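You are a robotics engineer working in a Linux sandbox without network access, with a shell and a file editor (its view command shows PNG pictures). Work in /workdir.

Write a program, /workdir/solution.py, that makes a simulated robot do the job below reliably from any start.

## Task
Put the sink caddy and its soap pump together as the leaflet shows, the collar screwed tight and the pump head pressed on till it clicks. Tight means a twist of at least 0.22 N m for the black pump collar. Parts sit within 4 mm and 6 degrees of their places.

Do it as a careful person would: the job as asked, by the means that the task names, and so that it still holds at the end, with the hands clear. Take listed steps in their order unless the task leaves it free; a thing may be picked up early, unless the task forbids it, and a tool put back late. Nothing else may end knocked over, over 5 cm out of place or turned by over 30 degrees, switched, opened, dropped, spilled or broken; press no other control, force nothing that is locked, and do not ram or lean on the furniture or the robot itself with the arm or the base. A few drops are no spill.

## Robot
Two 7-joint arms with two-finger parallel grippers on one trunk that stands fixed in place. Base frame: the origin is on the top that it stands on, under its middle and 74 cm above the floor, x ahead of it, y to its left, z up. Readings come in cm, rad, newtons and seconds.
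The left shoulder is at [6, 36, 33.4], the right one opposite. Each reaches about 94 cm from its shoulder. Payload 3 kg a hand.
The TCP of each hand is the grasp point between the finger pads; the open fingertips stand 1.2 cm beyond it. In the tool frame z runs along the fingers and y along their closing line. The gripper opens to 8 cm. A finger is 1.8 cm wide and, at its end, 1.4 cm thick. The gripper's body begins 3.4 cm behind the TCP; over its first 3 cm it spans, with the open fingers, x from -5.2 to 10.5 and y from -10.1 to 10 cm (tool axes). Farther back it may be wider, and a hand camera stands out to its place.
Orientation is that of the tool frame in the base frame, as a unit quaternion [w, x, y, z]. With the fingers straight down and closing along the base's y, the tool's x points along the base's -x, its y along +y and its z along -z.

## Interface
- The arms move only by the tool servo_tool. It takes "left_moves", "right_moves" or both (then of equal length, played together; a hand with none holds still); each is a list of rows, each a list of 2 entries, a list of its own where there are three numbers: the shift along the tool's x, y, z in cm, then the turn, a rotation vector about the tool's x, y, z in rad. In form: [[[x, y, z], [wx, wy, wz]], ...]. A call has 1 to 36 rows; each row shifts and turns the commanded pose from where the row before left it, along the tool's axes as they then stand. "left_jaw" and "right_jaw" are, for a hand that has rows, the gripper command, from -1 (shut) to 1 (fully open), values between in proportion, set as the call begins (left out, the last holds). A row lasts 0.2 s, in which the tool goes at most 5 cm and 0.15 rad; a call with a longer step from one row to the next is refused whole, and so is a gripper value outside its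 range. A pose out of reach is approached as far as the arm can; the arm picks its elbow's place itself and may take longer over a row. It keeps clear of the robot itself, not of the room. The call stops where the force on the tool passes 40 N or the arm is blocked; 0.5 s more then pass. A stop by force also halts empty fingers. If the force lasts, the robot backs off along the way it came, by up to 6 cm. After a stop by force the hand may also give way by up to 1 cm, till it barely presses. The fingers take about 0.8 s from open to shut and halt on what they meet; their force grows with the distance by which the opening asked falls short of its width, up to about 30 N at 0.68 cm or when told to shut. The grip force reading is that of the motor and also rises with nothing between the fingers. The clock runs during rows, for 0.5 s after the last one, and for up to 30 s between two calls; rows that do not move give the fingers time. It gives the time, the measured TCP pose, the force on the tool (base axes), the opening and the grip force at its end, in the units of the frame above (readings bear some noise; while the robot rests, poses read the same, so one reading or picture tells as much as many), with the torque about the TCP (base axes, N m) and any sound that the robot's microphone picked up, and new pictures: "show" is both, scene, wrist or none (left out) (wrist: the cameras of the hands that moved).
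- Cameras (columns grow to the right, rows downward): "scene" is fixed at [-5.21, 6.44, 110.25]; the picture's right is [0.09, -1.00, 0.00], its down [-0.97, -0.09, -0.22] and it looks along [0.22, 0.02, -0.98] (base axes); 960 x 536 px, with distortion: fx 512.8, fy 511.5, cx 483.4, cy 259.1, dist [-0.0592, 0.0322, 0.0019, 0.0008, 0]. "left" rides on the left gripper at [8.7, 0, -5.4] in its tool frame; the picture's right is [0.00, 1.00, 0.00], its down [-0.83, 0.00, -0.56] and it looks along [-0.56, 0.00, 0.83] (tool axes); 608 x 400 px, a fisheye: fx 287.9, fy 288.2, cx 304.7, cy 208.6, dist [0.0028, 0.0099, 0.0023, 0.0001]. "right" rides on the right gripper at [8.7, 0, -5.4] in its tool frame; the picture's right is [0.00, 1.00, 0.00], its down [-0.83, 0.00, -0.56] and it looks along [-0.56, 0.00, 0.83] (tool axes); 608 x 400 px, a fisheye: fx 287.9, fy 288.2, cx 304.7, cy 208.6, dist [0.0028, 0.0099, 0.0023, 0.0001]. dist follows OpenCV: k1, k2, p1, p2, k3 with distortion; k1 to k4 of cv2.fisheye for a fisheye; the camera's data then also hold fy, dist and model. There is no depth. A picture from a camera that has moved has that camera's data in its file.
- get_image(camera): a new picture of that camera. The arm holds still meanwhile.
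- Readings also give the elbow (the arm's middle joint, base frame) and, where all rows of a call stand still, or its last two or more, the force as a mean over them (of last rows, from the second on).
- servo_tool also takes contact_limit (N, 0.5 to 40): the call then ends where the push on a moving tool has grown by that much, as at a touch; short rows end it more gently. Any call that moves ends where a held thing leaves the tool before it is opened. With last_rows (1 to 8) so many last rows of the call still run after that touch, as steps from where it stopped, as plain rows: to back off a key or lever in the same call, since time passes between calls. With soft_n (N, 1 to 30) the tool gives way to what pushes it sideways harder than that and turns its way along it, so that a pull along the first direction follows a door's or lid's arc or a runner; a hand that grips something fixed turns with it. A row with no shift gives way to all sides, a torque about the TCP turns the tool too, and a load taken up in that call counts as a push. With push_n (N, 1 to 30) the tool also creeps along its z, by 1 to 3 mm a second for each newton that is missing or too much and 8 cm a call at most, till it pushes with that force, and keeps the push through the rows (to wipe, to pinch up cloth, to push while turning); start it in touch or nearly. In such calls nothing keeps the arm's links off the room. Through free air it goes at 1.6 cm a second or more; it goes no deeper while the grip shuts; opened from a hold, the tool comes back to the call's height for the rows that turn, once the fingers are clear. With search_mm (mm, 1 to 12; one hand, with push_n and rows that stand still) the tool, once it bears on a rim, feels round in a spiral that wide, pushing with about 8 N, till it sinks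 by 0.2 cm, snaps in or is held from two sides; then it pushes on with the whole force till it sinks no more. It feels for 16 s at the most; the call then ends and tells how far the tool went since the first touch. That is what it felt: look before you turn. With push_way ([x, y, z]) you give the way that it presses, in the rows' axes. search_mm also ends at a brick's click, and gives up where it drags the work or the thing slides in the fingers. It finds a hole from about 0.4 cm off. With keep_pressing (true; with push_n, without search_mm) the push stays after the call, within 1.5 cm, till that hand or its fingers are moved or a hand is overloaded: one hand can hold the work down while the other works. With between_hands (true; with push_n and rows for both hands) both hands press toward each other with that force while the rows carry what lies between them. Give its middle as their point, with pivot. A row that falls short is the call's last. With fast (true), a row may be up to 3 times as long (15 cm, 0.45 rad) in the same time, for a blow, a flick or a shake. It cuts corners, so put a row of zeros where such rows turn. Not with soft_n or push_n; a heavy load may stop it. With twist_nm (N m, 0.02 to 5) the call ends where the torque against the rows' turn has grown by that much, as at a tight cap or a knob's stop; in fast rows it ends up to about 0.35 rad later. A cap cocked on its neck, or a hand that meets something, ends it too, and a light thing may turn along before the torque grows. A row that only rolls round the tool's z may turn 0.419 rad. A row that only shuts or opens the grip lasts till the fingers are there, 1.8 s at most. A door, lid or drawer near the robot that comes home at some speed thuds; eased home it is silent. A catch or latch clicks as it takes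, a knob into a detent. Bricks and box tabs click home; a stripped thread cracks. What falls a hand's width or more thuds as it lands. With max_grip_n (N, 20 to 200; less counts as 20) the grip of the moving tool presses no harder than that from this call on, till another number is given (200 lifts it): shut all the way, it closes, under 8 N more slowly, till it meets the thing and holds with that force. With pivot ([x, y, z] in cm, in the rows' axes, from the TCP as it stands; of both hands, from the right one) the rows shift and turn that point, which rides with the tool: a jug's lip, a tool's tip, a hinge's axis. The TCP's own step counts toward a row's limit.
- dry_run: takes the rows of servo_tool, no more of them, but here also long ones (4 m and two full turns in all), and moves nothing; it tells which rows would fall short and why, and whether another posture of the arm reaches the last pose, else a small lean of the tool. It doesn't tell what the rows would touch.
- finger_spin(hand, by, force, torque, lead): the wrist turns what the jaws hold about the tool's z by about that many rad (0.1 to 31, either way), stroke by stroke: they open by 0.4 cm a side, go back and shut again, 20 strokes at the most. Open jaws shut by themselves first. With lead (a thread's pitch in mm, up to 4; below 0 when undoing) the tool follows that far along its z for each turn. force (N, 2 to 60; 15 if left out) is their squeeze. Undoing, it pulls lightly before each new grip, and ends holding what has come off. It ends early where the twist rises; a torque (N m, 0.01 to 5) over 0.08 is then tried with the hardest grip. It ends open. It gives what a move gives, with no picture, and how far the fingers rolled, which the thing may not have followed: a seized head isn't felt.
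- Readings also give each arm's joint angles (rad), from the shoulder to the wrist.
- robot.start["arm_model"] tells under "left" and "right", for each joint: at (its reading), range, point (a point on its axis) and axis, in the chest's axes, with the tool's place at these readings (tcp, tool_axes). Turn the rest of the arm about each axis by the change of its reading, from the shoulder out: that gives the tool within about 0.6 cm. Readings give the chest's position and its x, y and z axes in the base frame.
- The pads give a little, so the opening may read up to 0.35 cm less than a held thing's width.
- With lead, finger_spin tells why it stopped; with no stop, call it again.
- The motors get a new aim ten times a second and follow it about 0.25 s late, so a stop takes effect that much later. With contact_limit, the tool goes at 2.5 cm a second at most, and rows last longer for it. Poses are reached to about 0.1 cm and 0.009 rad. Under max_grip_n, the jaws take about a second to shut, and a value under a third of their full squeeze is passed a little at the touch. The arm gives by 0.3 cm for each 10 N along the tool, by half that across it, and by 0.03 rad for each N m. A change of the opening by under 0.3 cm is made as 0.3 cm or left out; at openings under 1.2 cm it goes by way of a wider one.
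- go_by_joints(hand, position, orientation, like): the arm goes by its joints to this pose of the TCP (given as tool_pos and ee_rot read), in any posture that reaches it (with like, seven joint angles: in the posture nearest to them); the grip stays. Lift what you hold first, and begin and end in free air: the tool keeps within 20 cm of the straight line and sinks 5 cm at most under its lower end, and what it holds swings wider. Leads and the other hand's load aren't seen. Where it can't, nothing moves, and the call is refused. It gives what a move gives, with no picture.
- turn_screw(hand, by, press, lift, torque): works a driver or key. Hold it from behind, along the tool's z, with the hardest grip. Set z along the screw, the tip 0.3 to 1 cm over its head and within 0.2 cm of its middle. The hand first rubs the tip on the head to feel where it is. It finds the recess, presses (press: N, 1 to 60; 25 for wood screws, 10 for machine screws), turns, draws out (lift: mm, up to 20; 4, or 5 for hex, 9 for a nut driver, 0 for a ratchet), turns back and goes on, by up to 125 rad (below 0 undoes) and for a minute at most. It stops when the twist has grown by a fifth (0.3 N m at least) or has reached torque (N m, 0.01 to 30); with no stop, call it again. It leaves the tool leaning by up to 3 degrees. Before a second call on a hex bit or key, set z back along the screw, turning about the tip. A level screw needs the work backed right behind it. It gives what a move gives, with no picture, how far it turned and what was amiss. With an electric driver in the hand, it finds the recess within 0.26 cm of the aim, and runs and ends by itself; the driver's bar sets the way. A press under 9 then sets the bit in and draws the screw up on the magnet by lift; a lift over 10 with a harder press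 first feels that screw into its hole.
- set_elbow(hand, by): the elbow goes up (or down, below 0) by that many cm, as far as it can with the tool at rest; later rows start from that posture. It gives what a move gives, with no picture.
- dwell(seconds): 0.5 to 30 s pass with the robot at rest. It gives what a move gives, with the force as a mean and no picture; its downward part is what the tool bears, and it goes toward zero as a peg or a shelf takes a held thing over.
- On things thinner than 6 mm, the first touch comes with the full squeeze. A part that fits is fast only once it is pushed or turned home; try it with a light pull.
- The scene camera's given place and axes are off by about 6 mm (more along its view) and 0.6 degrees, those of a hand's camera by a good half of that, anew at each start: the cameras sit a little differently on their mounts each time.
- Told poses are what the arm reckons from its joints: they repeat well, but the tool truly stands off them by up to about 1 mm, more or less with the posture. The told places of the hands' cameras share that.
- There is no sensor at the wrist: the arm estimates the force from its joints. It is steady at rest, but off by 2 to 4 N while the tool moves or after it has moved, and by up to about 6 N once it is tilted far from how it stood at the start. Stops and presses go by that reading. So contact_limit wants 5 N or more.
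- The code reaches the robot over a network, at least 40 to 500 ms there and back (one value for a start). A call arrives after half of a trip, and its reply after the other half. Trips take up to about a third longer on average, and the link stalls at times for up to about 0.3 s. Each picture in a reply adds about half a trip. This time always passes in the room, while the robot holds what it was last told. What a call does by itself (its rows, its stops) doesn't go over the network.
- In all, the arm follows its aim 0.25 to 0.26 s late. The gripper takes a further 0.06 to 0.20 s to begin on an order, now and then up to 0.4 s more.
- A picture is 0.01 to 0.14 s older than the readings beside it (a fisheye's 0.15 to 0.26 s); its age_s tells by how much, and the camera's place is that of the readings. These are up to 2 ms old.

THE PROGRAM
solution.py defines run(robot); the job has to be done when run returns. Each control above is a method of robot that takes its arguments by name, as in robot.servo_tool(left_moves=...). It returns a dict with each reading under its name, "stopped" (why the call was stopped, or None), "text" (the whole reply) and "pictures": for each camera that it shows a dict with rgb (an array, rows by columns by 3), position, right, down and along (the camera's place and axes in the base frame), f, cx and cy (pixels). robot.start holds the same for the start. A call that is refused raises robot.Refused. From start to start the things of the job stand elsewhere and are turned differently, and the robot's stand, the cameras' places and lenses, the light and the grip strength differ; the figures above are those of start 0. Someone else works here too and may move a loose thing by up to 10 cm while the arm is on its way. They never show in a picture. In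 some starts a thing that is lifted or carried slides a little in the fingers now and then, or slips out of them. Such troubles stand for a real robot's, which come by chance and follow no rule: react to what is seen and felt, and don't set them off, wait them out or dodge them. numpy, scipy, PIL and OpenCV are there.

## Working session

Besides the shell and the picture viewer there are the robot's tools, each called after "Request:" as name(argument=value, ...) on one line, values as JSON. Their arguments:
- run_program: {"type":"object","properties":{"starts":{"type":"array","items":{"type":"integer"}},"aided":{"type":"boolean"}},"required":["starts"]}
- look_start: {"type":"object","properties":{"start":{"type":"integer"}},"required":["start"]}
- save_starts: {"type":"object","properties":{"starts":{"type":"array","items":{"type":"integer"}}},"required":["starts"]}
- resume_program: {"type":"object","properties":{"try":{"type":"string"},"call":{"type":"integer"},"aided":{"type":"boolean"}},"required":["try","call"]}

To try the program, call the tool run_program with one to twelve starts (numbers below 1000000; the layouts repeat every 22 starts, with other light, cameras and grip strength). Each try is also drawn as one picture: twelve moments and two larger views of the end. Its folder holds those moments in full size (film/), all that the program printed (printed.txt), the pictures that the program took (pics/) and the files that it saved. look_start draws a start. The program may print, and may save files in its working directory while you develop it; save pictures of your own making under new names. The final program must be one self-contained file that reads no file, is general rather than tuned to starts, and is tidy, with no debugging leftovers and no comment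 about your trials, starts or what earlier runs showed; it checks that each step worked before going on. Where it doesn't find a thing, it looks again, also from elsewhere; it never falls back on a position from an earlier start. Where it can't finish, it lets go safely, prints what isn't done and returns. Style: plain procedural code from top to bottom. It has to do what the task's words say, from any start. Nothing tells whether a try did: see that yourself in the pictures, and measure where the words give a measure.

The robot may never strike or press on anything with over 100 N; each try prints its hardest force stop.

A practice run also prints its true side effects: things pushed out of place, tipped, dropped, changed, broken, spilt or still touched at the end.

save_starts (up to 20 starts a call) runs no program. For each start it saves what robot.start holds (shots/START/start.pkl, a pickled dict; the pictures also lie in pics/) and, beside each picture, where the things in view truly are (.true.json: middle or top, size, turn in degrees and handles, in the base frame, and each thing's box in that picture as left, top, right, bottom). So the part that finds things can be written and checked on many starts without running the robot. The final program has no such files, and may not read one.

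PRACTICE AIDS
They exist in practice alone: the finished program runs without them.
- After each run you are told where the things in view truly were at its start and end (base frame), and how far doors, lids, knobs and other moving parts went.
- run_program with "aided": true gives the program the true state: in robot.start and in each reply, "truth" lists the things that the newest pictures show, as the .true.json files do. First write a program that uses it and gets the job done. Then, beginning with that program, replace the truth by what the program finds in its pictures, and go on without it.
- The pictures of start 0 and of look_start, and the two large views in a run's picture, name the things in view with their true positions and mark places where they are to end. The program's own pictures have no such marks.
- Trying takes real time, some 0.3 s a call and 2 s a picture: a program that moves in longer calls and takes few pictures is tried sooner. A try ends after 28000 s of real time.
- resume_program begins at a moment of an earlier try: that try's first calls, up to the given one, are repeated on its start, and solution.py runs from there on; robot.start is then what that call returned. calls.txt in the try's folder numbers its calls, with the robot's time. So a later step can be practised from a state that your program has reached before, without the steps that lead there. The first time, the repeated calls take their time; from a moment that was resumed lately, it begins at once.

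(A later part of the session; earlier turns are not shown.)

```bash
cd /workdir && cat src/30_camera.py src/35_fit.py src/50_arm.py
```

```text
# ---------------------------------------------------------------- cameras

def told_camera(picture):
    pose = shift(picture['position'])
    pose[:3, :3] = Rotation.from_matrix(np.stack([picture[k] for k in ('right', 'down', 'along')], axis=1)).as_matrix()
    return pose


def make_view(picture, hand=None):
    """A picture with its lens, its edges, and how both arms stood when it was taken."""
    view = Record(image=picture['rgb'].astype(np.float32), hand=hand, told=told_camera(picture), nudge=np.eye(4),
                  fisheye=picture.get('model') == 'fisheye', dist=np.asarray(picture['dist'], float),
                  focal=np.array([picture['f'], picture['fy']]), centre=np.array([picture['cx'], picture['cy']]),
                  tools={h: tool_now(h) for h in HANDS}, gaps={h: gap_now(h) for h in HANDS},
                  joints={h: joints_now(h) for h in HANDS}, strokes=None, colours=None)
    if hand:
        view.tools[hand] = view.told @ inverse(world.lenses[hand])
    smooth = cv2.GaussianBlur(view.image, (0, 0), 0.7)
    bands = smooth @ np.float32([[0.3, 0.9, 0.45], [0.5, -0.9, 0.45], [0.2, 0, -0.9]])
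    light = cv2.GaussianBlur(bands[..., 0], (0, 0), 2.5)[..., None] * 0.6 + 0.25 * np.percentile(bands[..., 0], 90)
    du, dv = (cv2.Scharr(bands, -1, k, 1 - k) / 32 / light for k in (1, 0))
    view.slopes = np.stack([(du * du).sum(axis=2), (du * dv).sum(axis=2), (dv * dv).sum(axis=2)], axis=2)
    view.grain = max(0.004, np.sqrt(np.percentile((view.slopes[..., 0] + view.slopes[..., 2])[40:-40, 80:-80], 35)))
    return view


def camera_pose(view):
    if view.hand is None:
        return view.told
    return view.tools[view.hand] @ view.nudge @ world.mounts[view.hand] @ world.lenses[view.hand]


def pixels(view, local):
    """Where points given in the camera's own axes fall in its picture."""
    x, y, z = local[..., 0], local[..., 1], local[..., 2]
    k = view.dist.astype(local.dtype)
    if view.fisheye:
        off = np.hypot(x, y) + 1e-9
        angle = np.arctan2(off, z)
        square = np.minimum(angle * angle, 2)
        scale = angle * (1 + square * (k[0] + square * (k[1] + square * (k[2] + square * k[3])))) / off
        u, v = x * scale, y * scale
    else:
        x, y = x / np.maximum(z, 1e-3), y / np.maximum(z, 1e-3)
        square = np.minimum(x * x + y * y, 3)
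        scale = 1 + square * (k[0] + square * (k[1] + square * k[4]))
        u = x * scale + 2 * k[2] * x * y + k[3] * (square + 2 * x * x)
        v = y * scale + k[2] * (square + 2 * y * y) + 2 * k[3] * x * y
    return np.stack([u, v], axis=-1) * view.focal.astype(local.dtype) + view.centre.astype(local.dtype)


def project(view, points):
    return pixels(view, moved(inverse(camera_pose(view)), points))


def in_picture(view, spots, border=3):
    height, width = view.image.shape[:2]
    u, v = spots[..., 0], spots[..., 1]
    inside = (u > border) & (u < width - 1 - border) & (v > border) & (v < height - 1 - border)
    if view.fisheye:
        inside &= (u - view.centre[0]) ** 2 + (v - view.centre[1]) ** 2 < (view.focal[0] * 1.04) ** 2
    return inside


def sample(image, spots):
    """The picture's values at places between its pixels."""
    flat = spots.reshape(-1, 2).astype(np.float32)
    padded = np.pad(flat, ((0, 512 - len(flat) % 512), (0, 0))).reshape(-1, 512, 2)
    values = cv2.remap(image, padded, None, cv2.INTER_LINEAR, borderMode=cv2.BORDER_REPLICATE)
    return values.reshape(-1, *image.shape[2:])[:len(flat)].reshape(*spots.shape[:-1], *image.shape[2:])


# ---------------------------------------------------------------- fitting shapes to the edges in pictures

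def parent_pose(thing, view):
    if thing.hand is None:
        return np.eye(4)
    return view.tools[thing.hand] @ (view.nudge if thing.hand == view.hand else np.eye(4))


def behind_triangles(points, eye, triangles):
    rays = (points - eye).astype(np.float32)
    a, b, c = np.swapaxes(triangles - eye, 0, 1).astype(np.float32)
    volume = np.sum(a * np.cross(b, c), axis=1)
    one, two, three = (rays @ (np.cross(p, q) * np.sign(volume)[:, None]).T for p, q in ((a, b), (b, c), (c, a)))
    return ((one > 0) & (two > 0) & (three > 0) & (one + two + three > np.abs(volume))).any(axis=1)


def behind_robot(points, eye, view):
    """Which points an arm or a hand hides from the eye."""
    hidden = np.zeros(len(points), bool)
    rays = points - eye
    for hand in HANDS:
        arm = world.arms[hand]
        balls, radii = ball_places(hand, view.joints[hand])[0, arm.link < 7] - eye, arm.radius[arm.link < 7]
        along = np.clip(rays @ balls.T / np.sum(rays * rays, axis=1)[:, None], 0, 1)
        hidden |= (np.linalg.norm(rays[:, None] * along[..., None] - balls, axis=2) < radii - 0.5).any(axis=1)
        middles, halves = hand_boxes(view.gaps[hand])
        start = moved(inverse(view.tools[hand]), eye)
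        outside = (np.abs(start - middles) > halves + 0.5).any(axis=1)
        way = (rays @ view.tools[hand][:3, :3])[:, None] + 1e-9
        ends = [((middles + side * halves)[outside] - start) / way for side in (-1, 1)]
        enter, leave = np.minimum(*ends).max(axis=2), np.maximum(*ends).min(axis=2)
        hidden |= ((enter < leave) & (enter < 0.99) & (leave > 0)).any(axis=1)
    return hidden


def in_sight(points, view, things):
    """Which points are in the picture and not hidden by the robot or by these things."""
    eye = camera_pose(view)[:3, 3]
    seen = in_picture(view, project(view, points)) & ~behind_robot(points, eye, view)
    for thing in things:
        pose = parent_pose(thing, view) @ thing.pose
        middle = moved(pose, thing.shape.middle) - eye
        reach = np.linalg.norm(middle)
        near = seen.copy()
        if reach > thing.shape.radius:
            near &= unit(points - eye) @ middle > np.sqrt(reach ** 2 - thing.shape.radius ** 2)
        if near.any():
            seen[near] = ~behind_triangles(points[near], eye, moved(pose, thing.rough.triangles))
    return seen


def with_neighbours(things):
    names = [thing.name for thing in things]
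    return list(things) + [t for t in world.things.values() if t.name not in names]


def outline(thing, view, things):
    """The thing's edge samples (place and stretch, in its own axes) that the view should show."""
    pose = parent_pose(thing, view) @ thing.pose
    place, span, one, two = np.swapaxes(thing.shape.edges, 0, 1)
    toward = unit(moved(inverse(pose), camera_pose(view)[:3, 3]) - place)
    first, second = np.sum(one * toward, axis=1) > 0, np.sum(two * toward, axis=1) > 0
    keep = np.flatnonzero((first != second) | (thing.shape.sharp & first & second))
    lifted = place[keep] + 0.12 * toward[keep] + 0.05 * unit(one + two)[keep]
    keep = keep[in_sight(moved(pose, lifted), view, things)] if len(keep) else keep
    return place[keep], span[keep]


def edge_strength(view, spots, normals):
    """How strongly the picture changes along the normals (and not across them), in grains."""
    uu, uv, vv = np.moveaxis(sample(view.slopes, spots), -1, 0)
    u, v = normals[..., 0], normals[..., 1]
    along = np.maximum(u * u * uu + 2 * u * v * uv + v * v * vv, 0)
    return np.sqrt(along) / view.grain, np.sqrt(np.maximum(uu + vv - along, 0)) / view.grain


def find_edges(thing, view, samples, reach):
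    """For each edge sample, the nearest clear edge of the picture within reach pixels."""
    pose = parent_pose(thing, view) @ thing.pose
    points = moved(pose, samples[0])
    spots = project(view, points)
    stretch = project(view, moved(pose, samples[0] + samples[1] * 0.1)) - spots
    normals = unit(stretch) @ [[0, 1], [-1, 0]]
    offsets = np.arange(-np.ceil(reach) - 1, np.ceil(reach) + 1.1)
    strength, across = edge_strength(view, spots[:, None] + normals[:, None] * offsets[:, None], normals[:, None])
    low, here, high = strength[:, :-2], strength[:, 1:-1], strength[:, 2:]
    place = offsets[1:-1] + np.clip((low - high) / (2 * np.minimum(low + high - 2 * here, -1e-6)), -0.5, 0.5)
    clear = np.maximum(here - 1.5 * across[:, 1:-1] - 1, 0) * ((here > low) & (here >= high))
    clear = clear / (clear + 2.5)
    best = (clear * np.exp(-0.5 * (place / (0.7 * reach)) ** 2)).argmax(axis=1)
    rows = np.arange(len(best))
    return Record(points=points, spots=spots, normals=normals, offset=place[rows, best], clear=clear[rows, best],
                  length=np.minimum(np.linalg.norm(stretch, axis=1) * 10, 8))


def loosen(holder, key, pivot, spread):
    """Let the pose holder.key change in a fit: about the pivot, by about spread (3 shifts, 3 turns) in its parent's axes."""
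    start = vars(holder)[key] if isinstance(holder, Record) else holder[key]
    return Record(owner=holder, slot=vars(holder) if isinstance(holder, Record) else holder, key=key, start=start,
                  pivot=moved(inverse(start), pivot), weight=1 / np.asarray(spread, float) ** 2)


def loosen_thing(thing, spread):
    return loosen(thing, 'pose', np.zeros(3) if thing.hand else moved(thing.pose, thing.shape.middle), spread)


def adjust(things, views, loose, reaches=(6, 4, 2.5, 1.5), focus=None):
    """Move what is loose (things, views' nudges, cameras' mounts) till the things' outlines lie on the pictures' edges."""
    size = 6 * len(loose)
    blockers = with_neighbours(things)
    for reach in reaches:
        sights = [(thing, view, outline(thing, view, blockers)) for thing in things for view in views]
        for _ in range(3):
            matrix = np.diag(np.concatenate([part.weight for part in loose]))
            pivots = [moved(part.slot[part.key], part.pivot) for part in loose]
            pull = -matrix @ np.concatenate([[*(pivot - moved(part.start, part.pivot)), *turn_of(part.slot[part.key] @ inverse(part.start))]
                                             for part, pivot in zip(loose, pivots)])
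            rates, offsets, weights = [np.zeros((0, size))], [[]], [[]]
            for thing, view, samples in sights:
                if len(samples[0]) == 0:
                    continue
                found = find_edges(thing, view, samples, reach)
                slope = np.stack([np.sum((project(view, found.points + 0.01 * axis) - found.spots) * found.normals, axis=1)
                                  for axis in np.eye(3)], axis=1) / 0.01
                rate = np.zeros((len(slope), size))
                for k, (part, pivot) in enumerate(zip(loose, pivots)):
                    if part.owner is thing:
                        parent, sign = parent_pose(thing, view), 1
                    elif (part.owner is view and thing.hand != view.hand) or (part.owner is world.mounts and part.key == view.hand):
                        parent, sign = view.tools[view.hand], -1
                    else:
                        continue
                    lever = np.cross(found.points - moved(parent, pivot), slope)
                    rate[:, 6 * k:6 * k + 6] = sign * np.hstack([slope @ parent[:3, :3], lever @ parent[:3, :3]])
                rates.append(rate)
                offsets.append(found.offset)
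                away = 0 if focus is None else np.linalg.norm(found.points - focus, axis=1) / 5
                weights.append(found.clear * found.length / 4 / (1 + away ** 4))
            rates, offsets, weights = np.vstack(rates), np.concatenate(offsets), np.concatenate(weights)
            step = np.zeros(size)
            for _ in range(4):
                trust = weights / (1 + ((offsets - rates @ step) / (0.4 * reach)) ** 2) ** 2 / (0.5 + 0.25 * reach) ** 2
                step = np.linalg.solve(matrix + (rates.T * trust) @ rates, pull + (rates.T * trust) @ offsets)
            for part, pivot, change in zip(loose, pivots, step.reshape(-1, 6)):
                part.slot[part.key] = shift(change[:3]) @ turn_about(pivot, change[3:]) @ part.slot[part.key]


def edge_support(thing, views, things=()):
    """The share of the thing's outline that the pictures bear out, and that outline's length in pixels."""
    blockers = with_neighbours([thing, *things])
    good = length = 0.0
    for view in views:
        samples = outline(thing, view, blockers)
        if len(samples[0]):
            found = find_edges(thing, view, samples, 2)
            good += np.sum(found.length * np.minimum(found.clear * 2, 1) * np.exp(-0.5 * (found.offset / 1.1) ** 2))
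            length += found.length.sum()
    return good / (length + 5), length


# ---------------------------------------------------------------- the arms' reach and room

def make_arm(hand, reply):
    """The arm's joints, and a row of balls (link, middle, radius) that covers its links."""
    model = reply['arm_model'][hand]
    chest = shift(reply['chest position'])
    chest[:3, :3] = np.transpose(reply['chest axes'])
    point, axis = moved(chest, model['point']), unit(np.array(model['axis']) @ chest[:3, :3].T)
    tool = shift(model['tcp'])
    tool[:3, :3] = Rotation.from_matrix(np.transpose(model['tool_axes'])).as_matrix()
    tool = chest @ tool
    shoulder, elbow, wrist = point[0], point[3], point[4]
    upper = unit(point[2] - shoulder)
    fore = axis[4] * np.sign(axis[4] @ (wrist - elbow))
    balls = [(0, shoulder - Z * down, radius) for down, radius in ((28, 9.0), (20, 7.2), (12, 6.8))]
    balls += [(0, shoulder - Z * 28 - X * 7, 10.0)]
    balls += [(1, shoulder + axis[1] * side, 6.6) for side in (-6.5, 0, 6.5)]
    balls += [(2, shoulder + upper * out, 6.6) for out in (10, 17, 24)]
    balls += [(3, elbow + axis[3] * side, 6.2) for side in (-5.5, 0, 5.5)]
    balls += [(4, wrist - fore * back, 6.2) for back in (32, 25)]
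    balls += [(5, wrist - fore * back + axis[5] * side, radius)
              for back, radius in ((17, 4.6), (9, 4.6), (0, 5.2)) for side in (-6.5, 0, 6.5)]
    balls += [(6, moved(tool, -Z * back), radius) for back, radius in ((13, 4.6), (17, 4.6), (21, 5.0), (26, 4.8))]
    balls += [(7, moved(tool, [0, side, -back]), 4.0) for side in (-7, -2.5, 2.5, 7) for back in (6.5, 11)]
    balls += [(7, moved(tool, middle), 2.6) for middle in ([8.7, 0, -5.4], [0, 4, -1], [0, -4, -1], [0, 0, -1])]
    link, middle, radius = (np.array(column) for column in zip(*balls))
    low, high = np.transpose(model['range'])
    return Record(at=np.array(model['at']), point=point, axis=axis, tool=tool, low=low, high=high,
                  link=link, middle=middle, radius=radius, rest=np.array([0, -0.6, 0, 2.5, 0, 1.24, -0.3]))


def link_poses(hand, joints):
    """For rows of joint angles, how each of the eight links has moved."""
    arm = world.arms[hand]
    angle = (np.atleast_2d(joints) - arm.at)[..., None, None]
    cross = np.cross(np.eye(3)[None], arm.axis[:, None])
    steps = np.tile(np.eye(4), (len(angle), 8, 1, 1))
    steps[:, 1:, :3, :3] = np.eye(3) + np.sin(angle) * cross + (1 - np.cos(angle)) * (cross @ cross)
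    steps[:, 1:, :3, 3] = arm.point - (steps[:, 1:, :3, :3] @ arm.point[..., None])[..., 0]
    for link in range(2, 8):
        steps[:, link] = steps[:, link - 1] @ steps[:, link]
    return steps


def tool_poses(hand, joints):
    return link_poses(hand, joints)[:, 7] @ world.arms[hand].tool


def ball_places(hand, joints):
    arm = world.arms[hand]
    links = link_poses(hand, joints)[:, arm.link]
    return (links[..., :3, :3] @ arm.middle[..., None])[..., 0] + links[..., :3, 3]


def solve_joints(hand, goals, seeds, rounds=60, ease=0.0):
    """Joint angles for each goal from its seed, and whether they reach it; ease pulls off the joints' limits."""
    arm = world.arms[hand]
    joints = np.array(np.broadcast_to(seeds, (len(goals), 7)), float)
    for done in range(rounds + 1):
        links = link_poses(hand, joints)
        tool = links[:, 7] @ arm.tool
        miss = np.hstack([(goals[:, :3, 3] - tool[:, :3, 3]) / 30, turn_of(goals @ np.swapaxes(tool * (np.arange(4) < 3), 1, 2))])
        if done == rounds:
            return joints, np.linalg.norm(miss, axis=1) < 0.004
        axis = (links[:, :7, :3, :3] @ arm.axis[..., None])[..., 0]
        point = (links[:, :7, :3, :3] @ arm.point[..., None])[..., 0] + links[:, :7, :3, 3]
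        rates = np.swapaxes(np.concatenate([np.cross(axis, tool[:, None, :3, 3] - point) / 30, axis], axis=2), 1, 2)
        pull = np.exp((arm.low - joints) / 0.15) - np.exp((joints - arm.high) / 0.15)
        pull = pull * ease * (done < rounds - 12)
        rest = miss - (rates @ pull[..., None])[..., 0]
        square = rates @ np.swapaxes(rates, 1, 2) + np.eye(6) * 0.002
        step = pull + (np.swapaxes(rates, 1, 2) @ np.linalg.solve(square, rest[..., None]))[..., 0]
        step *= np.minimum(1, 0.4 / (np.abs(step).max(axis=1, keepdims=True) + 1e-9))
        joints = np.clip(joints + step, arm.low + 0.02, arm.high - 0.02)


def hand_boxes(gap):
    """Middles and half sizes of boxes, in the tool's axes, that cover the hand with a little to spare."""
    boxes = [((-2.6, -10.5, -10), (2.6, 10.5, -3.15)), ((-3.4, -6, -10), (3.4, 6, -5.5)),
             ((-4.7, -9.3, -15), (4.7, 9.3, -9.8)), ((-1.5, -10.5, -13), (1.5, 10.5, -9.8)),
             ((-5.5, -2.2, -8.5), (-2, 2.2, -3.8)), ((6.5, -2.0, -7.8), (10.8, 2.0, -3.3)), ((2, -1, -10.3), (7.5, 1, -5.7))]
    for side in (-1, 1):
        boxes += [((-0.95, side * gap / 2, -0.8), (0.95, side * (gap / 2 + 1.45), 1.2)),
                  ((-1.1, side * (gap / 2 + 0.3), -2.0), (1.1, side * (gap / 2 + 2.2), -0.8)),
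                  ((-1.2, side * (gap / 2 + 0.6), -3.4), (1.2, side * (gap / 2 + 2.7), -2.0))]
    boxes = np.array(boxes, float)
    return boxes.mean(axis=1), np.abs(boxes[:, 1] - boxes[:, 0]) / 2


def box_corners(middles, halves):
    signs = np.array([[x, y, z] for x in (-1, 1) for y in (-1, 1) for z in (-1, 1)])
    return (middles[:, None] + halves[:, None] * signs).reshape(-1, 3)


def obstacles(skip=(), above=-1.0):
    """Points on everything that stands in the room, but the things in skip."""
    clouds = [moved(t.pose, t.shape.cloud) for t in world.things.values() if t.hand is None and t.name not in skip]
    points = np.concatenate(clouds + [[[0, 0, 500]]])
    return cKDTree(points[points[:, 2] > above])


def wall_room(points):
    """The distance to the walls behind and to the left, to the wall shelf, and to what stands on the next table."""
    x, y, z = np.moveaxis(points - world.origin, -1, 0)
    return np.min([40 - x, 59.5 - y, np.maximum(13 - x, 76 - z), np.maximum(y + 61, z - 30)], axis=0)


def box_room(points, gap):
    """The least distance of points, given in the tool's axes, from the hand."""
    middles, halves = hand_boxes(gap)
    points = points[(np.abs(points - [2.6, 0, -6.9]) < [12.2, 14.5, 12.1]).all(axis=1)].astype(np.float32)
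    if len(points) == 0:
        return 4.0
    out = [np.abs(points[:, k, None] - middles[:, k].astype(np.float32)) - halves[:, k].astype(np.float32) for k in range(3)]
    inside = np.maximum(np.maximum(out[0], out[1]), out[2]).min()
    return float(inside if inside < 0 else np.sqrt(sum(np.maximum(side, 0) ** 2 for side in out).min()))


def hand_room(tools, gap, tree, load=None):
    """The free room, up to 4 cm, round the hand and the points it carries, for each tool pose."""
    tools = np.asarray(tools)
    corners = box_corners(*hand_boxes(gap))
    hull = np.vstack([[[0, -5, -8], [0, 5, -8], [5, 0, -6], [0, 0, -2]], corners, np.zeros((0, 3)) if load is None else load])
    hull = hull @ np.swapaxes(tools[:, :3, :3], 1, 2) + tools[:, None, :3, 3]
    room = np.minimum(4, np.minimum(hull[..., 2], wall_room(hull) - 1).min(axis=1))
    close = (tree.query(hull[:, :4], distance_upper_bound=14)[0] < [14, 14, 11, 11.5]).any(axis=1)
    for i in np.flatnonzero(close & (room > -1)):
        room[i] = min(room[i], box_room((tree.data - tools[i, :3, 3]) @ tools[i, :3, :3], gap))
    if load is not None:
        room = np.minimum(room, tree.query(hull[:, -len(load):], distance_upper_bound=4.2)[0].min(axis=1) - 0.2)
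    return room


def arms_apart(hand, balls, others):
    """The room between the arm's balls and the other arm in any of its postures."""
    arm, other = world.arms[hand], world.arms[OTHER[hand]]
    theirs = ball_places(OTHER[hand], others)
    apart = cdist(balls[:, arm.link > 1].reshape(-1, 3), theirs.reshape(-1, 3)) - np.tile(other.radius, len(theirs))
    return (apart.min(axis=1).reshape(len(balls), -1) - arm.radius[arm.link > 1]).min(axis=1) - 1.5


def arm_room(hand, joints, tree, others=None):
    """The free room round the arm's links, for each row of joint angles; others are the other arm's angles."""
    arm = world.arms[hand]
    balls = ball_places(hand, joints)
    links, swinging = (arm.link > 1) & (arm.link < 7), arm.link > 1
    room = np.minimum(wall_room(balls) - 1.5, balls[..., 2] - 0.5)
    room = np.minimum(room, np.minimum(tree.query(balls, distance_upper_bound=14)[0], 14) - 0.5)
    room = (room - arm.radius)[:, links].min(axis=1)
    mast = np.hypot(balls[..., 0] + 1, balls[..., 1]) - np.where(balls[..., 2] < 25, 7.5, 4.5) - arm.radius
    apart = arms_apart(hand, balls, joints_now(OTHER[hand]) if others is None else others)
    outer, inner = arm.link >= 5, arm.link <= 1
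    folded = np.linalg.norm(balls[:, outer, None] - balls[:, None, inner], axis=3) - arm.radius[inner]
    folded -= (arm.radius + np.where(arm.link == 7, 1.5, 0.5))[outer, None]
    return np.min([room, mast[:, swinging].min(axis=1), apart, folded.min(axis=(1, 2))], axis=0)


def posture_cost(hand, joints):
    """Low for postures that are far from the joints' limits and free to move every way."""
    arm = world.arms[hand]
    margin = np.minimum(joints - arm.low, arm.high - joints)
    links = link_poses(hand, joints)
    axis = (links[:, :7, :3, :3] @ arm.axis[..., None])[..., 0]
    point = (links[:, :7, :3, :3] @ arm.point[..., None])[..., 0] + links[:, :7, :3, 3]
    rates = np.concatenate([np.cross(axis, (links[:, 7] @ arm.tool)[:, None, :3, 3] - point) / 30, axis], axis=2)
    freedom = np.linalg.svd(rates, compute_uv=False)[:, -1]
    return (3 * np.exp(-margin / 0.12).sum(axis=1) + 3 * np.exp(-freedom / 0.08)
            + 0.15 * (joints[:, [2, 4]] ** 2).sum(axis=1))


def postures(hand, chains, tree, others=None):
    """For each chain of nearby tool poses, the best joint angles along it and their cost (inf: out of reach)."""
    arm, now = world.arms[hand], joints_now(hand)
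    chains = np.asarray(chains)
    seeds = np.array([now, [0, 0, 0, 2.3, 0, 0.8, 0]] + [np.array(seed) * [side, 1, side, 1, side, 1, 1] for side in (-1, 1) for seed in (
        [-0.2, 0.35, 0, 2.85, 2.55, -0.05, 0], [-0.4, 0.3, 0, 2.8, 1.5, 0, 0], [-0.8, 0.3, 1, 2.3, 0, 0.7, 0],
        [-0.9, 0.8, 1.2, 2.0, -1.2, 0.9, 0])])
    goals = np.repeat(chains, len(seeds), axis=0)
    joints = np.tile(seeds, (len(chains), 1))
    fresh = np.arange(len(joints)) % len(seeds) > 0
    bearing = np.arctan2(*(goals[:, 0, 1::-1, 3] - arm.point[0, 1::-1]).T) * arm.axis[0, 2]
    joints[fresh, 0] += bearing[fresh]
    roll = turn_of(inverse(tool_poses(hand, joints)) @ goals[:, 0])[:, 2] * np.sign(arm.axis[6] @ arm.tool[:3, 2])
    centre = (arm.low[6] + arm.high[6]) / 2
    joints[fresh, 6] = (centre + (joints[:, 6] + roll - centre + np.pi) % (2 * np.pi) - np.pi)[fresh]
    cost, route = np.zeros(len(joints)), []
    for k in range(chains.shape[1]):
        good = np.isfinite(cost)
        joints = joints.copy()
        if good.any():
            joints[good], reached = solve_joints(hand, goals[good, k], joints[good], 14 if k else 50, 0 if k else 0.25)
            room = arm_room(hand, joints[good], tree, others)
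            here = posture_cost(hand, joints[good]) + 1.5 * np.exp(-room / 2)
            if k:
                here += 3 * np.maximum(np.abs(joints - route[-1])[good].max(axis=1) - 0.5, 0)
            cost[good] = np.where(reached & (room > 0), np.maximum(cost[good], here), np.inf)
        route.append(joints)
    cost += 0.04 * np.abs(route[0] - now).sum(axis=1)
    best = cost.reshape(len(chains), -1).argmin(axis=1) + np.arange(len(chains)) * len(seeds)
    return np.stack(route, axis=1)[best], cost[best]
```

```bash
cd /workdir && cat src/60_motion.py src/65_watch.py src/70_plan.py src/80_handle.py
```

```text
# ---------------------------------------------------------------- moving

def joints_now(hand):
    return np.array(world.reply[hand + '_joint angles'])


def tool_now(hand):
    pose = shift(world.reply[hand + '_tool_pos'])
    pose[:3, :3] = Rotation.from_quat(np.roll(world.reply[hand + '_ee_rot'], -1)).as_matrix()
    return pose


def gap_now(hand):
    return world.reply[hand + '_finger_gap']


def force_now(hand):
    return np.array(world.reply[hand + '_contact_force'])


def load_of(hand):
    """Points, in the tool's axes, on what the hand holds."""
    for thing in world.things.values():
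        if thing.hand == hand:
            return moved(thing.pose, thing.rough.cloud[::3])
    return None


def row_between(a, b):
    step = inverse(a) @ b
    return [step[:3, 3].tolist(), turn_of(step).tolist()]


def servo(hand, goals, step=3.0, still=0, **options):
    """Straight moves of the tool through the goals; returns why it stopped short, or None."""
    poses = [world.aims[hand]]
    for goal in goals:
        start = poses[-1]
        count = pieces(max(np.linalg.norm(goal[:3, 3] - start[:3, 3]) / step,
                           np.linalg.norm(turn_of(inverse(start) @ goal)) / 0.12), 1)
        poses += [blend(start, goal, (k + 1) / count) for k in range(count)]
    poses += poses[-1:] * still
    if 'jaw' in options:
        options[hand + '_jaw'] = options.pop('jaw')
    for first in range(0, len(poses) - 1, 36):
        part = poses[first:first + 37]
        rows = [row_between(a, b) for a, b in zip(part, part[1:])]
        world.reply = world.robot.servo_tool(**{hand + '_moves': rows}, **options)
        guided = 'push_n' in options or 'soft_n' in options
        world.aims[hand] = tool_now(hand) if world.reply['stopped'] or guided else part[-1]
        if world.reply['stopped']:
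            return world.reply['stopped']
    return None


def joint_line(a, b):
    return np.linspace(a, b, pieces(np.abs(b - a).max(), 0.05) + 1)


def route_room(hand, a, b, tree):
    """The least room along the joints' straight way from a to b, beyond what is asked for there."""
    line = joint_line(a, b)
    room = arm_room(hand, line, tree)
    if room.min() < min(0, room[0] - 0.3):
        return -1.0
    tools = tool_poses(hand, line)
    room = hand_room(tools, gap_now(hand), tree, load_of(hand))
    gone = np.linalg.norm(tools[:, :3, 3] - tools[0, :3, 3], axis=1) + 10 * np.abs(line - a).max(axis=1)
    left = np.linalg.norm(tools[:, :3, 3] - tools[-1, :3, 3], axis=1) + 10 * np.abs(line - b).max(axis=1)
    asked = np.minimum(2.5, np.minimum(room[0] - 0.25 + 0.1 * gone, room[-1] - 0.25 + 0.1 * left))
    return (room - asked).min()


def find_route(hand, goal, tree):
    """Postures that lead from where the arm is to the goal through free air."""
    start = joints_now(hand)
    if route_room(hand, start, goal, tree) >= 0:
        return [goal]
    arm, nodes = world.arms[hand], [start, goal]
    for joints in (start, (start + goal) / 2, goal):
        tool = tool_poses(hand, joints)[0]
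        outward = unit((tool[:3, 3] - arm.point[0]) * [1, 1, 0])
        lifted = [shift(Z * up + outward * out) @ tool for up, out in ((5, 0), (12, 0), (22, 0), (12, 10), (12, -10))]
        found, reached = solve_joints(hand, np.array(lifted), joints, 25)
        nodes += list(found[reached])
    for spread in (0.25, 0.5, 0.8):
        for _ in range(3):
            part = world.random.random((12, 1))
            extra = start * part + goal * (1 - part) + world.random.normal(0, spread, (12, 7))
            extra = np.clip(extra - [0, 0.3, 0, 0.3, 0, 0, 0], arm.low + 0.1, arm.high - 0.1)
            free = (arm_room(hand, extra, tree) > 1) & (hand_room(tool_poses(hand, extra), gap_now(hand), tree, load_of(hand)) > 3)
            nodes += list(extra[free])
    nodes = np.array(nodes)
    length = np.linalg.norm(nodes[:, None] - nodes, axis=2) + 0.4
    length[0, 1] = np.inf
    checked = set()
    for _ in range(250):
        before = dijkstra(length, indices=0, return_predecessors=True)[1]
        if before[1] < 0:
            break
        way = [1]
        while way[0] != 0:
            way.insert(0, before[way[0]])
        for i, j in zip(way, way[1:]):
            if (i, j) not in checked and route_room(hand, nodes[i], nodes[j], tree) < 0:
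                length[i, j] = np.inf
                break
            checked.add((i, j))
        else:
            return list(nodes[way[1:]])
    raise Trouble(f'no free way for the {hand} arm')


def go_leg(hand, joints, goal=None):
    """One straight move of the joints, in halves where the tool would swing wide."""
    start = joints_now(hand)
    places = tool_poses(hand, joint_line(start, joints))[:, :3, 3]
    straight = np.linspace(places[0], places[-1], len(places))
    if np.linalg.norm(places - straight, axis=1).max() > 14 or places[:, 2].min() < straight[:, 2].min() - 3.5:
        go_leg(hand, (start + joints) / 2)
        return go_leg(hand, joints, goal)
    goal = tool_poses(hand, joints)[0] if goal is None else goal
    try:
        world.reply = world.robot.go_by_joints(
            hand=hand, position=goal[:3, 3].tolist(), like=joints.tolist(),
            orientation=np.roll(Rotation.from_matrix(goal[:3, :3]).as_quat(), 1).tolist())
    except world.robot.Refused as refusal:
        raise Trouble(f'the {hand} arm refused a move ({refusal})')
    world.aims[hand] = tool_now(hand) if world.reply['stopped'] else goal
    if world.reply['stopped']:
        raise Trouble(f"the {hand} arm was stopped ({world.reply['stopped']})")


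def travel(hand, goal, joints):
    """Take the tool through free air to the goal, which the arm reaches with these joint angles."""
    try:
        try:
            legs = find_route(hand, joints, obstacles())
        except Trouble:
            if world.parked[OTHER[hand]] or joints is world.arms[hand].rest:
                raise
            park(OTHER[hand])
            legs = find_route(hand, joints, obstacles())
        world.parked[hand] = False
        for leg in legs[:-1]:
            go_leg(hand, leg)
        go_leg(hand, joints, goal)
    except Trouble:
        world.troubles.append((hand, goal))
        raise


def park(hand):
    if not world.parked[hand]:
        rest = world.arms[hand].rest
        travel(hand, tool_poses(hand, rest)[0], rest)
        world.parked[hand] = True


def make_way(hand, joints):
    """Park the other arm if it is near any of these postures."""
    if arms_apart(hand, ball_places(hand, joints), joints_now(OTHER[hand])).min() < 2:
        park(OTHER[hand])


def set_jaws(hand, gap, **options):
    if gap == 0 or abs(gap_now(hand) - gap) > 0.25:
        servo(hand, [], still=1, jaw=float(np.clip(gap / 4 - 1, -1, 1)), **options)


def take_view(hand):
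    view = make_view(world.robot.get_image(camera=hand)['pictures'][hand], hand)
    dev_view(view)  # DEV
    return view


def wake(robot):
    world.robot, world.reply, world.things, world.random = robot, robot.start, {}, np.random.default_rng(1)
    world.arms = {hand: make_arm(hand, robot.start) for hand in HANDS}
    world.aims = {hand: tool_now(hand) for hand in HANDS}
    world.lenses = {hand: inverse(tool_now(hand)) @ told_camera(robot.start['pictures'][hand]) for hand in HANDS}
    world.mounts = {hand: np.eye(4) for hand in HANDS}
    world.parked, world.troubles = {hand: False for hand in HANDS}, []


# ---------------------------------------------------------------- choosing where to look from

def imagined_view(hand, tool, joints):
    view = Record(**vars(world.samples[hand]))
    view.tools = {hand: tool, OTHER[hand]: tool_now(OTHER[hand])}
    view.joints = {hand: joints, OTHER[hand]: joints_now(OTHER[hand])}
    view.gaps = {hand: 8.0, OTHER[hand]: gap_now(OTHER[hand])}
    view.nudge = np.eye(4)
    return view


def share_seen(view, point, things):
    """How much of a small cloud round the point these things and the robot leave in view."""
    toward = unit(camera_pose(view)[:3, 3] - point)
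    return in_sight(point + toward * 1.5 + np.vstack([np.eye(3), -np.eye(3), [[0, 0, 0]]]) * 0.8, view, things).mean()


def watch(hand, point, cost_of, distances=(17, 21, 26, 32), ignore=(), others=None):
    """Bring the hand's camera to see the point; cost_of rates rays from the camera to the point."""
    lens = world.mounts[hand] @ world.lenses[hand]
    blockers = [t for t in world.things.values() if t.name not in ignore]
    tree = obstacles()
    rays = np.array([turn([-down * DEG, side * DEG, 0])[:3, 2] for side in (0, -30, 30) for down in (0, -18, 18)])
    spots = moved(lens, (rays[:, None] * np.array(distances)[:, None]).reshape(-1, 3))
    tools = [shift(point) @ fingers_down(yaw * DEG, pitch * DEG) @ shift(-spot)
             for yaw in range(0, 360, 15) for pitch in range(-45, 46, 15) for spot in spots]
    tools = np.array([tool_now(hand)] + tools)
    cameras = tools @ lens
    rays = point - cameras[:, :3, 3]
    costs = (cost_of(unit(rays)) + np.linalg.norm(rays, axis=1) / 7 + 1.5 * angle_between(rays, cameras[:, :3, 2]) ** 2
             + 0.5 * lean_cost(tools) + shun(hand, tools))
    others = joints_now(OTHER[hand]) if others is None else others
    set_jaws(hand, 8)
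    if costs[0] < costs.min() + 1.8 and share_seen(imagined_view(hand, tools[0], joints_now(hand)), point, blockers) > 0.8:
        if arms_apart(hand, ball_places(hand, joints_now(hand)), others)[0] > 0:
            return
    order = 1 + np.argsort(costs[1:] + world.random.random(len(costs) - 1) * 0.6)[:1500]
    theirs = ball_places(OTHER[hand], others).reshape(-1, 3)
    order = order[cdist(tools[order, :3, 3] - tools[order, :3, 2] * 7, theirs).min(axis=1) > 12]
    best = Record(cost=np.inf)
    for batch in np.array_split(order, max(1, len(order) // 60)):
        if len(batch) == 0 or costs[batch].min() + 1.0 > best.cost:
            break
        batch = batch[hand_room(tools[batch], 8, tree) > 2]
        if len(batch) == 0:
            continue
        routes, extra = postures(hand, tools[batch, None], tree, others)
        for k in np.argsort(extra + costs[batch]):
            cost = extra[k] + costs[batch[k]]
            if cost < best.cost:
                cost += 8 * (1 - share_seen(imagined_view(hand, tools[batch[k]], routes[k, 0]), point, blockers))
            if cost < best.cost:
                best = Record(cost=cost, tool=tools[batch[k]], joints=routes[k, 0])
    if not np.isfinite(best.cost):
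        raise Trouble(f'the {hand} camera finds no place to look from')
    note('watch', hand, best.cost, best.tool[:3, 3], best.joints)  # DEV
    travel(hand, best.tool, best.joints)


def from_bearing(bearing, slope):
    """A cost for rays that do not run toward this bearing and downward by this slope."""
    wanted = moved(turn(Z * bearing * DEG) @ turn(Y * slope * DEG), X)
    return lambda rays: 10 * angle_between(rays, wanted) ** 2


def from_aside(ray, axis):
    """A cost for rays that tell little more than this one does of a shift across the axis."""
    blind = unit(ray - axis * (ray @ axis))
    return lambda rays: 7 * (rays @ blind) ** 2 + 4 * (np.arcsin(-rays[:, 2]) - 0.5) ** 2


# ---------------------------------------------------------------- choosing grips

# For each kind: the turns about its axis that look alike, and its grips (bearing, width between the pads, heights).
HOLDS = {
    'bottle': (4, [(0, 5.6, (8.2, 6.5, 5.0))]),
    'barrel': (24, [(0, 2.18, (11.55, 11.9))]),
    'ball': (24, [(0, 1.4, (0.85,))]),
    'spring': (24, [(0, 1.45, (2.05, 1.75))]),
    'plunger': (24, [(0, 0.9, (3.7, 3.1))]),
    'collar': (24, [(0, 3.75, (2.05, 1.6))]),
    'head': (1, [(bearing, 2.6, (1.3,)) for bearing in (0, 180, 30, -30, 150, 210)]),
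    'post': (2, [(0, 1.4, (11.5,)), (90, 1.4, (11.5,))]),
    'rail': (24, [(0, 1.0, (11.0, 12.5))]),
    'cup': (24, [(0, 5.6, (3.4,))]),
    'grid': (2, [(90, 5.6, (1.2,))]),
    'brush': (24, [(0, 3.34, (6.4,))]),
    'stone': (2, [(0, 6.2, (1.6,)), (90, 3.8, (1.6,))])}
BACK_OFF = 7.0


def alike(thing):
    """The turns after which the thing looks the same."""
    count, middle = HOLDS[thing.kind][0], thing.shape.middle
    turns = [turn(Z * 2 * np.pi * k / count) for k in range(count)]
    tips = {'ball': np.array([0, 15, -15, 30, -30]) * DEG, 'spring': (0, np.pi), 'stone': (0, np.pi)}.get(thing.kind, (0,))
    return np.array([one @ turn_about(middle, Y * tip) for tip in tips for one in turns])


def grips(thing):
    """Ways to hold the thing: the tool's pose in its axes, the width between the pads and a cost."""
    found = []
    for bearing, width, heights in HOLDS[thing.kind][1]:
        for rank, height in enumerate(heights):
            for pitch in (0,) if thing.kind == 'ball' else range(-105, 106, 15):
                for across, deep in ((0, 0.5), (0, 0.85), (0.55 * np.sign(pitch), 0.85), (-0.55 * np.sign(pitch), 0.85))[:4 if pitch else 2]:
                    pose = shift(Z * height) @ fingers_down(bearing * DEG, pitch * DEG) @ shift(-across, 0, -deep)
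                    if box_room(moved(inverse(pose), thing.shape.cloud), width + 0.25) > 0:
                        found.append(Record(pose=pose, width=width, open=min(8, width + 1.6),
                                            cost=0.4 * rank + 1.2 * (deep - 0.5) + abs(across) + 0.2 * bool(bearing % 90)))
    return found


def lean_cost(tools):
    """Upright hands are the easiest to place."""
    return 1.1 * angle_between(tools[..., :3, 2], -Z) ** 2


def best_chain(hand, chains, costs, tree):
    """Of these chains of tool poses, the one that costs least with its arm's posture: number, joints and cost."""
    order = np.argsort(costs)[:np.isfinite(costs).sum()][:16]
    if len(order) == 0:
        return Record(cost=np.inf)
    routes, extra = postures(hand, chains[order], tree, world.arms[OTHER[hand]].rest)
    extra += costs[order] + shun(hand, chains[order, 0])
    return Record(number=order[extra.argmin()], joints=routes[extra.argmin()], cost=extra.min(), chain=chains[order[extra.argmin()]])


def shun(hand, tools):
    """A cost for poses like those at which this hand has met trouble."""
    cost = np.zeros(len(tools))
    for other, tool in world.troubles:
        apart = np.linalg.norm(tools[:, :3, 3] - tool[:3, 3], axis=1) / 8 + np.linalg.norm(turn_of(tools @ inverse(tool)), axis=1) / 0.6
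        cost += 4 * np.exp(-apart ** 2) * (other == hand)
    return cost


def chain_costs(chains, gap, scene):
    """What it costs the hand to pass these chains of poses; the second of each is the tightest."""
    costs = lean_cost(chains[:, 1])
    for k in (1, 0, *range(2, chains.shape[1])):
        free = np.flatnonzero(np.isfinite(costs))
        if len(free):
            costs[free[hand_room(chains[free, k], gap, scene.all) < (0.07 if k == 1 else 0.3)]] = np.inf
    for k in np.flatnonzero(np.isfinite(costs)):
        costs[k] += 2.5 * np.exp(-box_room(moved(inverse(chains[k, 1]), scene.others.data), gap) / 0.6)
    return costs


def make_scene(skip, close=()):
    return Record(all=obstacles(skip), others=obstacles([*skip, *close], BOARD_TOP + 0.1))


def pick_options(thing, grip, scene):
    tools = thing.pose @ alike(thing) @ grip.pose
    lift = shift(Z * (7.5 if thing.kind == 'barrel' else 5))
    chains = np.stack([tools @ shift(-Z * BACK_OFF), tools, lift @ tools, tools @ shift(-Z * 2.5)], axis=1)
    return chains, chain_costs(chains, grip.open, scene)


def place_options(thing, grip, seat, scene):
    """The chains of tool poses that set the thing into the seat; it is let go early where the fingers need it."""
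    poses = seat.pose @ alike(thing)[:1 if seat.exact else None]
    for early in np.arange(0, seat.early + 0.01, 0.2):
        tools = shift(-seat.way * early) @ poses @ grip.pose
        chains = np.stack([shift(-seat.way * (seat.depth + 3)) @ poses @ grip.pose, tools, tools @ shift(-Z * BACK_OFF), tools @ shift(-Z * 2.5)], axis=1)
        costs = chain_costs(chains, min(8, grip.width + 1.0), scene) + early + 1.2 * (tools[:, :3, 0] @ Y) ** 2
        if np.isfinite(costs).any():
            break
    return chains, costs, poses, early


def make_seat(pose, depth, on=(), way=-Z, early=0.0, exact=False):
    """Where a thing is to go: it comes along way, and is depth cm from its pose when it enters the things it is set on."""
    return Record(pose=pose, depth=depth, on=on, way=np.asarray(way, float), early=early, exact=exact)


def plan_move(thing, seat, hands):
    """The best hand and grip to take the thing to the seat (None: there is none); the first hand is preferred."""
    there, here = make_scene([thing.name], seat.on), make_scene([thing.name])
    turns, options = alike(thing), []
    for grip in grips(thing):
        least = lean_cost(thing.pose @ turns @ grip.pose).min() + lean_cost(seat.pose @ turns @ grip.pose).min()
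        options.append((grip.cost + least, len(options), grip))
    best = None
    for least, _, grip in sorted(options):
        if best and 1.5 * least + 1.2 > best.cost or least > 7:
            break
        pick_chains, pick_costs = pick_options(thing, grip, here)
        if not np.isfinite(pick_costs.min()):
            continue
        place_chains, place_costs, poses, early = place_options(thing, grip, seat, there)
        for rank, hand in enumerate(hands):
            cost = grip.cost + 1.0 * rank
            if not cost + pick_costs.min() + place_costs.min() + 0.7 < (best.cost if best else np.inf):
                continue
            pick = best_chain(hand, pick_chains, pick_costs, here.all)
            place = best_chain(hand, place_chains, place_costs, there.all) if np.isfinite(pick.cost) else pick
            cost += pick.cost + place.cost
            if cost < (best.cost if best else np.inf):
                best = Record(hand=hand, grip=grip, cost=cost, pick=pick, turn=turns[pick.number], place=place)
    return best


# ---------------------------------------------------------------- picking up and setting in

IN_HAND = [0.3, 0.04, 0.3, 0.015, 0.12, 0.015]
STEADY = [0.04] * 3 + [0.001] * 3
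UNSURE = [0.12] * 3 + [0.002] * 3


def pose_of(thing):
    return thing.pose if thing.hand is None else tool_now(thing.hand) @ thing.pose


def refit(thing, views):
    """Fit a thing that rests about where it was thought to be."""
    tilt = 0.1 if thing.name in ('barrel', 'post 1', 'post 2') else 0.02
    spread = [0.4, 0.4, 0.05, tilt, tilt, 0.001 if HOLDS[thing.kind][0] > 4 and abs(thing.pose[2, 2]) > 0.7 else 0.1]
    adjust([thing], views, [loosen_thing(thing, spread)] + [loosen(view, 'nudge', np.zeros(3), STEADY) for view in views])
    dev_fit('refit', [thing], views)  # DEV


def pick(thing, plan):
    """Take the thing as planned and lift it."""
    hand, grip = plan.hand, plan.grip
    thing.pose = thing.pose @ plan.turn
    make_way(hand, plan.pick.joints)
    set_jaws(hand, grip.open)
    travel(hand, plan.pick.chain[0], plan.pick.joints[0])
    views = [take_view(hand)]
    refit(thing, views)
    servo(hand, [thing.pose @ grip.pose @ shift(-Z * 2.5)], step=1.0)
    views.append(take_view(hand))
    refit(thing, views)
    stop = servo(hand, [thing.pose @ grip.pose], step=0.4, contact_limit=9)
    set_jaws(hand, 0)
    note('gripped', thing.name, stop, gap_now(hand), grip.width, force_now(hand))  # DEV
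    if abs(gap_now(hand) - grip.width + 0.12) > 0.4:
        raise Trouble(f'the {thing.name} was not gripped')
    off = inverse(tool_now(hand)) @ thing.pose @ grip.pose
    thing.hand, thing.pose = hand, shift(off[:3, 3] * [1, 0, 1]) @ turn(turn_of(off) * Y) @ inverse(grip.pose)
    lift = plan.pick.chain[2] @ inverse(plan.pick.chain[1])
    servo(hand, [shift(Z * 1.0) @ world.aims[hand], lift @ world.aims[hand]], step=1.0)
    note('lifted', gap_now(hand), force_now(hand))  # DEV


def onto(thing, pose):
    """The tool's pose that puts the held thing there, turned no further than its shape asks for."""
    now = pose_of(thing)
    if HOLDS[thing.kind][0] > 4:
        now = turn(turn_between(now[:3, 2], pose[:3, 2])) @ now
        now[:3, 3] = pose[:3, 3]
    else:
        now = min(pose @ alike(thing), key=lambda other: np.linalg.norm(turn_of(other @ inverse(now))))
    return now @ inverse(thing.pose)


def measure_both(thing, targets, point, reaches=(8, 5, 3, 2, 1.5)):
    """Fit the held thing and what it is to go into, round the point, with both hands' cameras."""
    views = [take_view(thing.hand), take_view(OTHER[thing.hand])]
    loose = [loosen_thing(thing, IN_HAND), loosen(views[1], 'nudge', np.zeros(3), UNSURE)]
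    loose += [loosen(target, 'pose', point, [0.12] * 3 + [LEANS.get(target.kind, 0.003)] * 2 + [0.002]) for target in targets]
    adjust([thing, *targets], views, loose, reaches, point)
    dev_fit('both', [thing, *targets], views, point)  # DEV


LEANS = {'plunger': 0.04, 'post': 0.015, 'barrel': 0.005}


def carry(thing, plan, seat, point):
    """Bring the held thing before its seat, with the other hand's camera looking at the point from aside."""
    hand = thing.hand
    place_chains, place_costs, poses, early = place_options(thing, plan.grip, seat, make_scene([thing.name], seat.on))
    place = best_chain(hand, place_chains, place_costs, obstacles())
    if not np.isfinite(place.cost):
        raise Trouble(f'the {thing.name} cannot be brought to its place')
    make_way(hand, place.joints)
    travel(hand, place.chain[0], place.joints[0])
    hover = shift(-seat.way * (seat.depth + 0.7)) @ poses[place.number] @ plan.grip.pose
    servo(hand, [shift(-seat.way * 0.5) @ hover], step=1.0)
    ray = unit(point - (hover @ world.lenses[hand])[:3, 3])
    watch(OTHER[hand], point, from_aside(ray, seat.way), ignore=[thing.name, *seat.on], others=place.joints)
    return early


def let_go(thing, gap):
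    hand = thing.hand
    thing.hand, thing.pose = None, pose_of(thing)
    set_jaws(hand, min(8, gap))
    servo(hand, [world.aims[hand] @ shift(-Z * 2), world.aims[hand] @ shift(-Z * BACK_OFF)], step=1.0)


def slide_in(thing, goal, way, depth, force=10):
    """Move the held thing along way to the goal, feeling for the hole if it meets a rim; returns how far it falls short."""
    hand = thing.hand
    tool = onto(thing, goal)
    servo(hand, [shift(-way * (depth + 0.35)) @ tool], step=0.4)
    stop = servo(hand, [tool], step=0.15, contact_limit=7)
    short = (tool - tool_now(hand))[:3, 3] @ way
    note('slid', thing.name, stop, 'short', short, force_now(hand), (tool_now(hand) - tool)[:3, 3])  # DEV
    if short > 0.25:
        servo(hand, [], still=2, push_n=force, search_mm=4, push_way=(way @ tool_now(hand)[:3, :3]).tolist())
        short = (tool - tool_now(hand))[:3, 3] @ way
        note('searched', world.reply['stopped'], 'short', short, force_now(hand), (tool_now(hand) - tool)[:3, 3], dev_text())  # DEV
    return short
```

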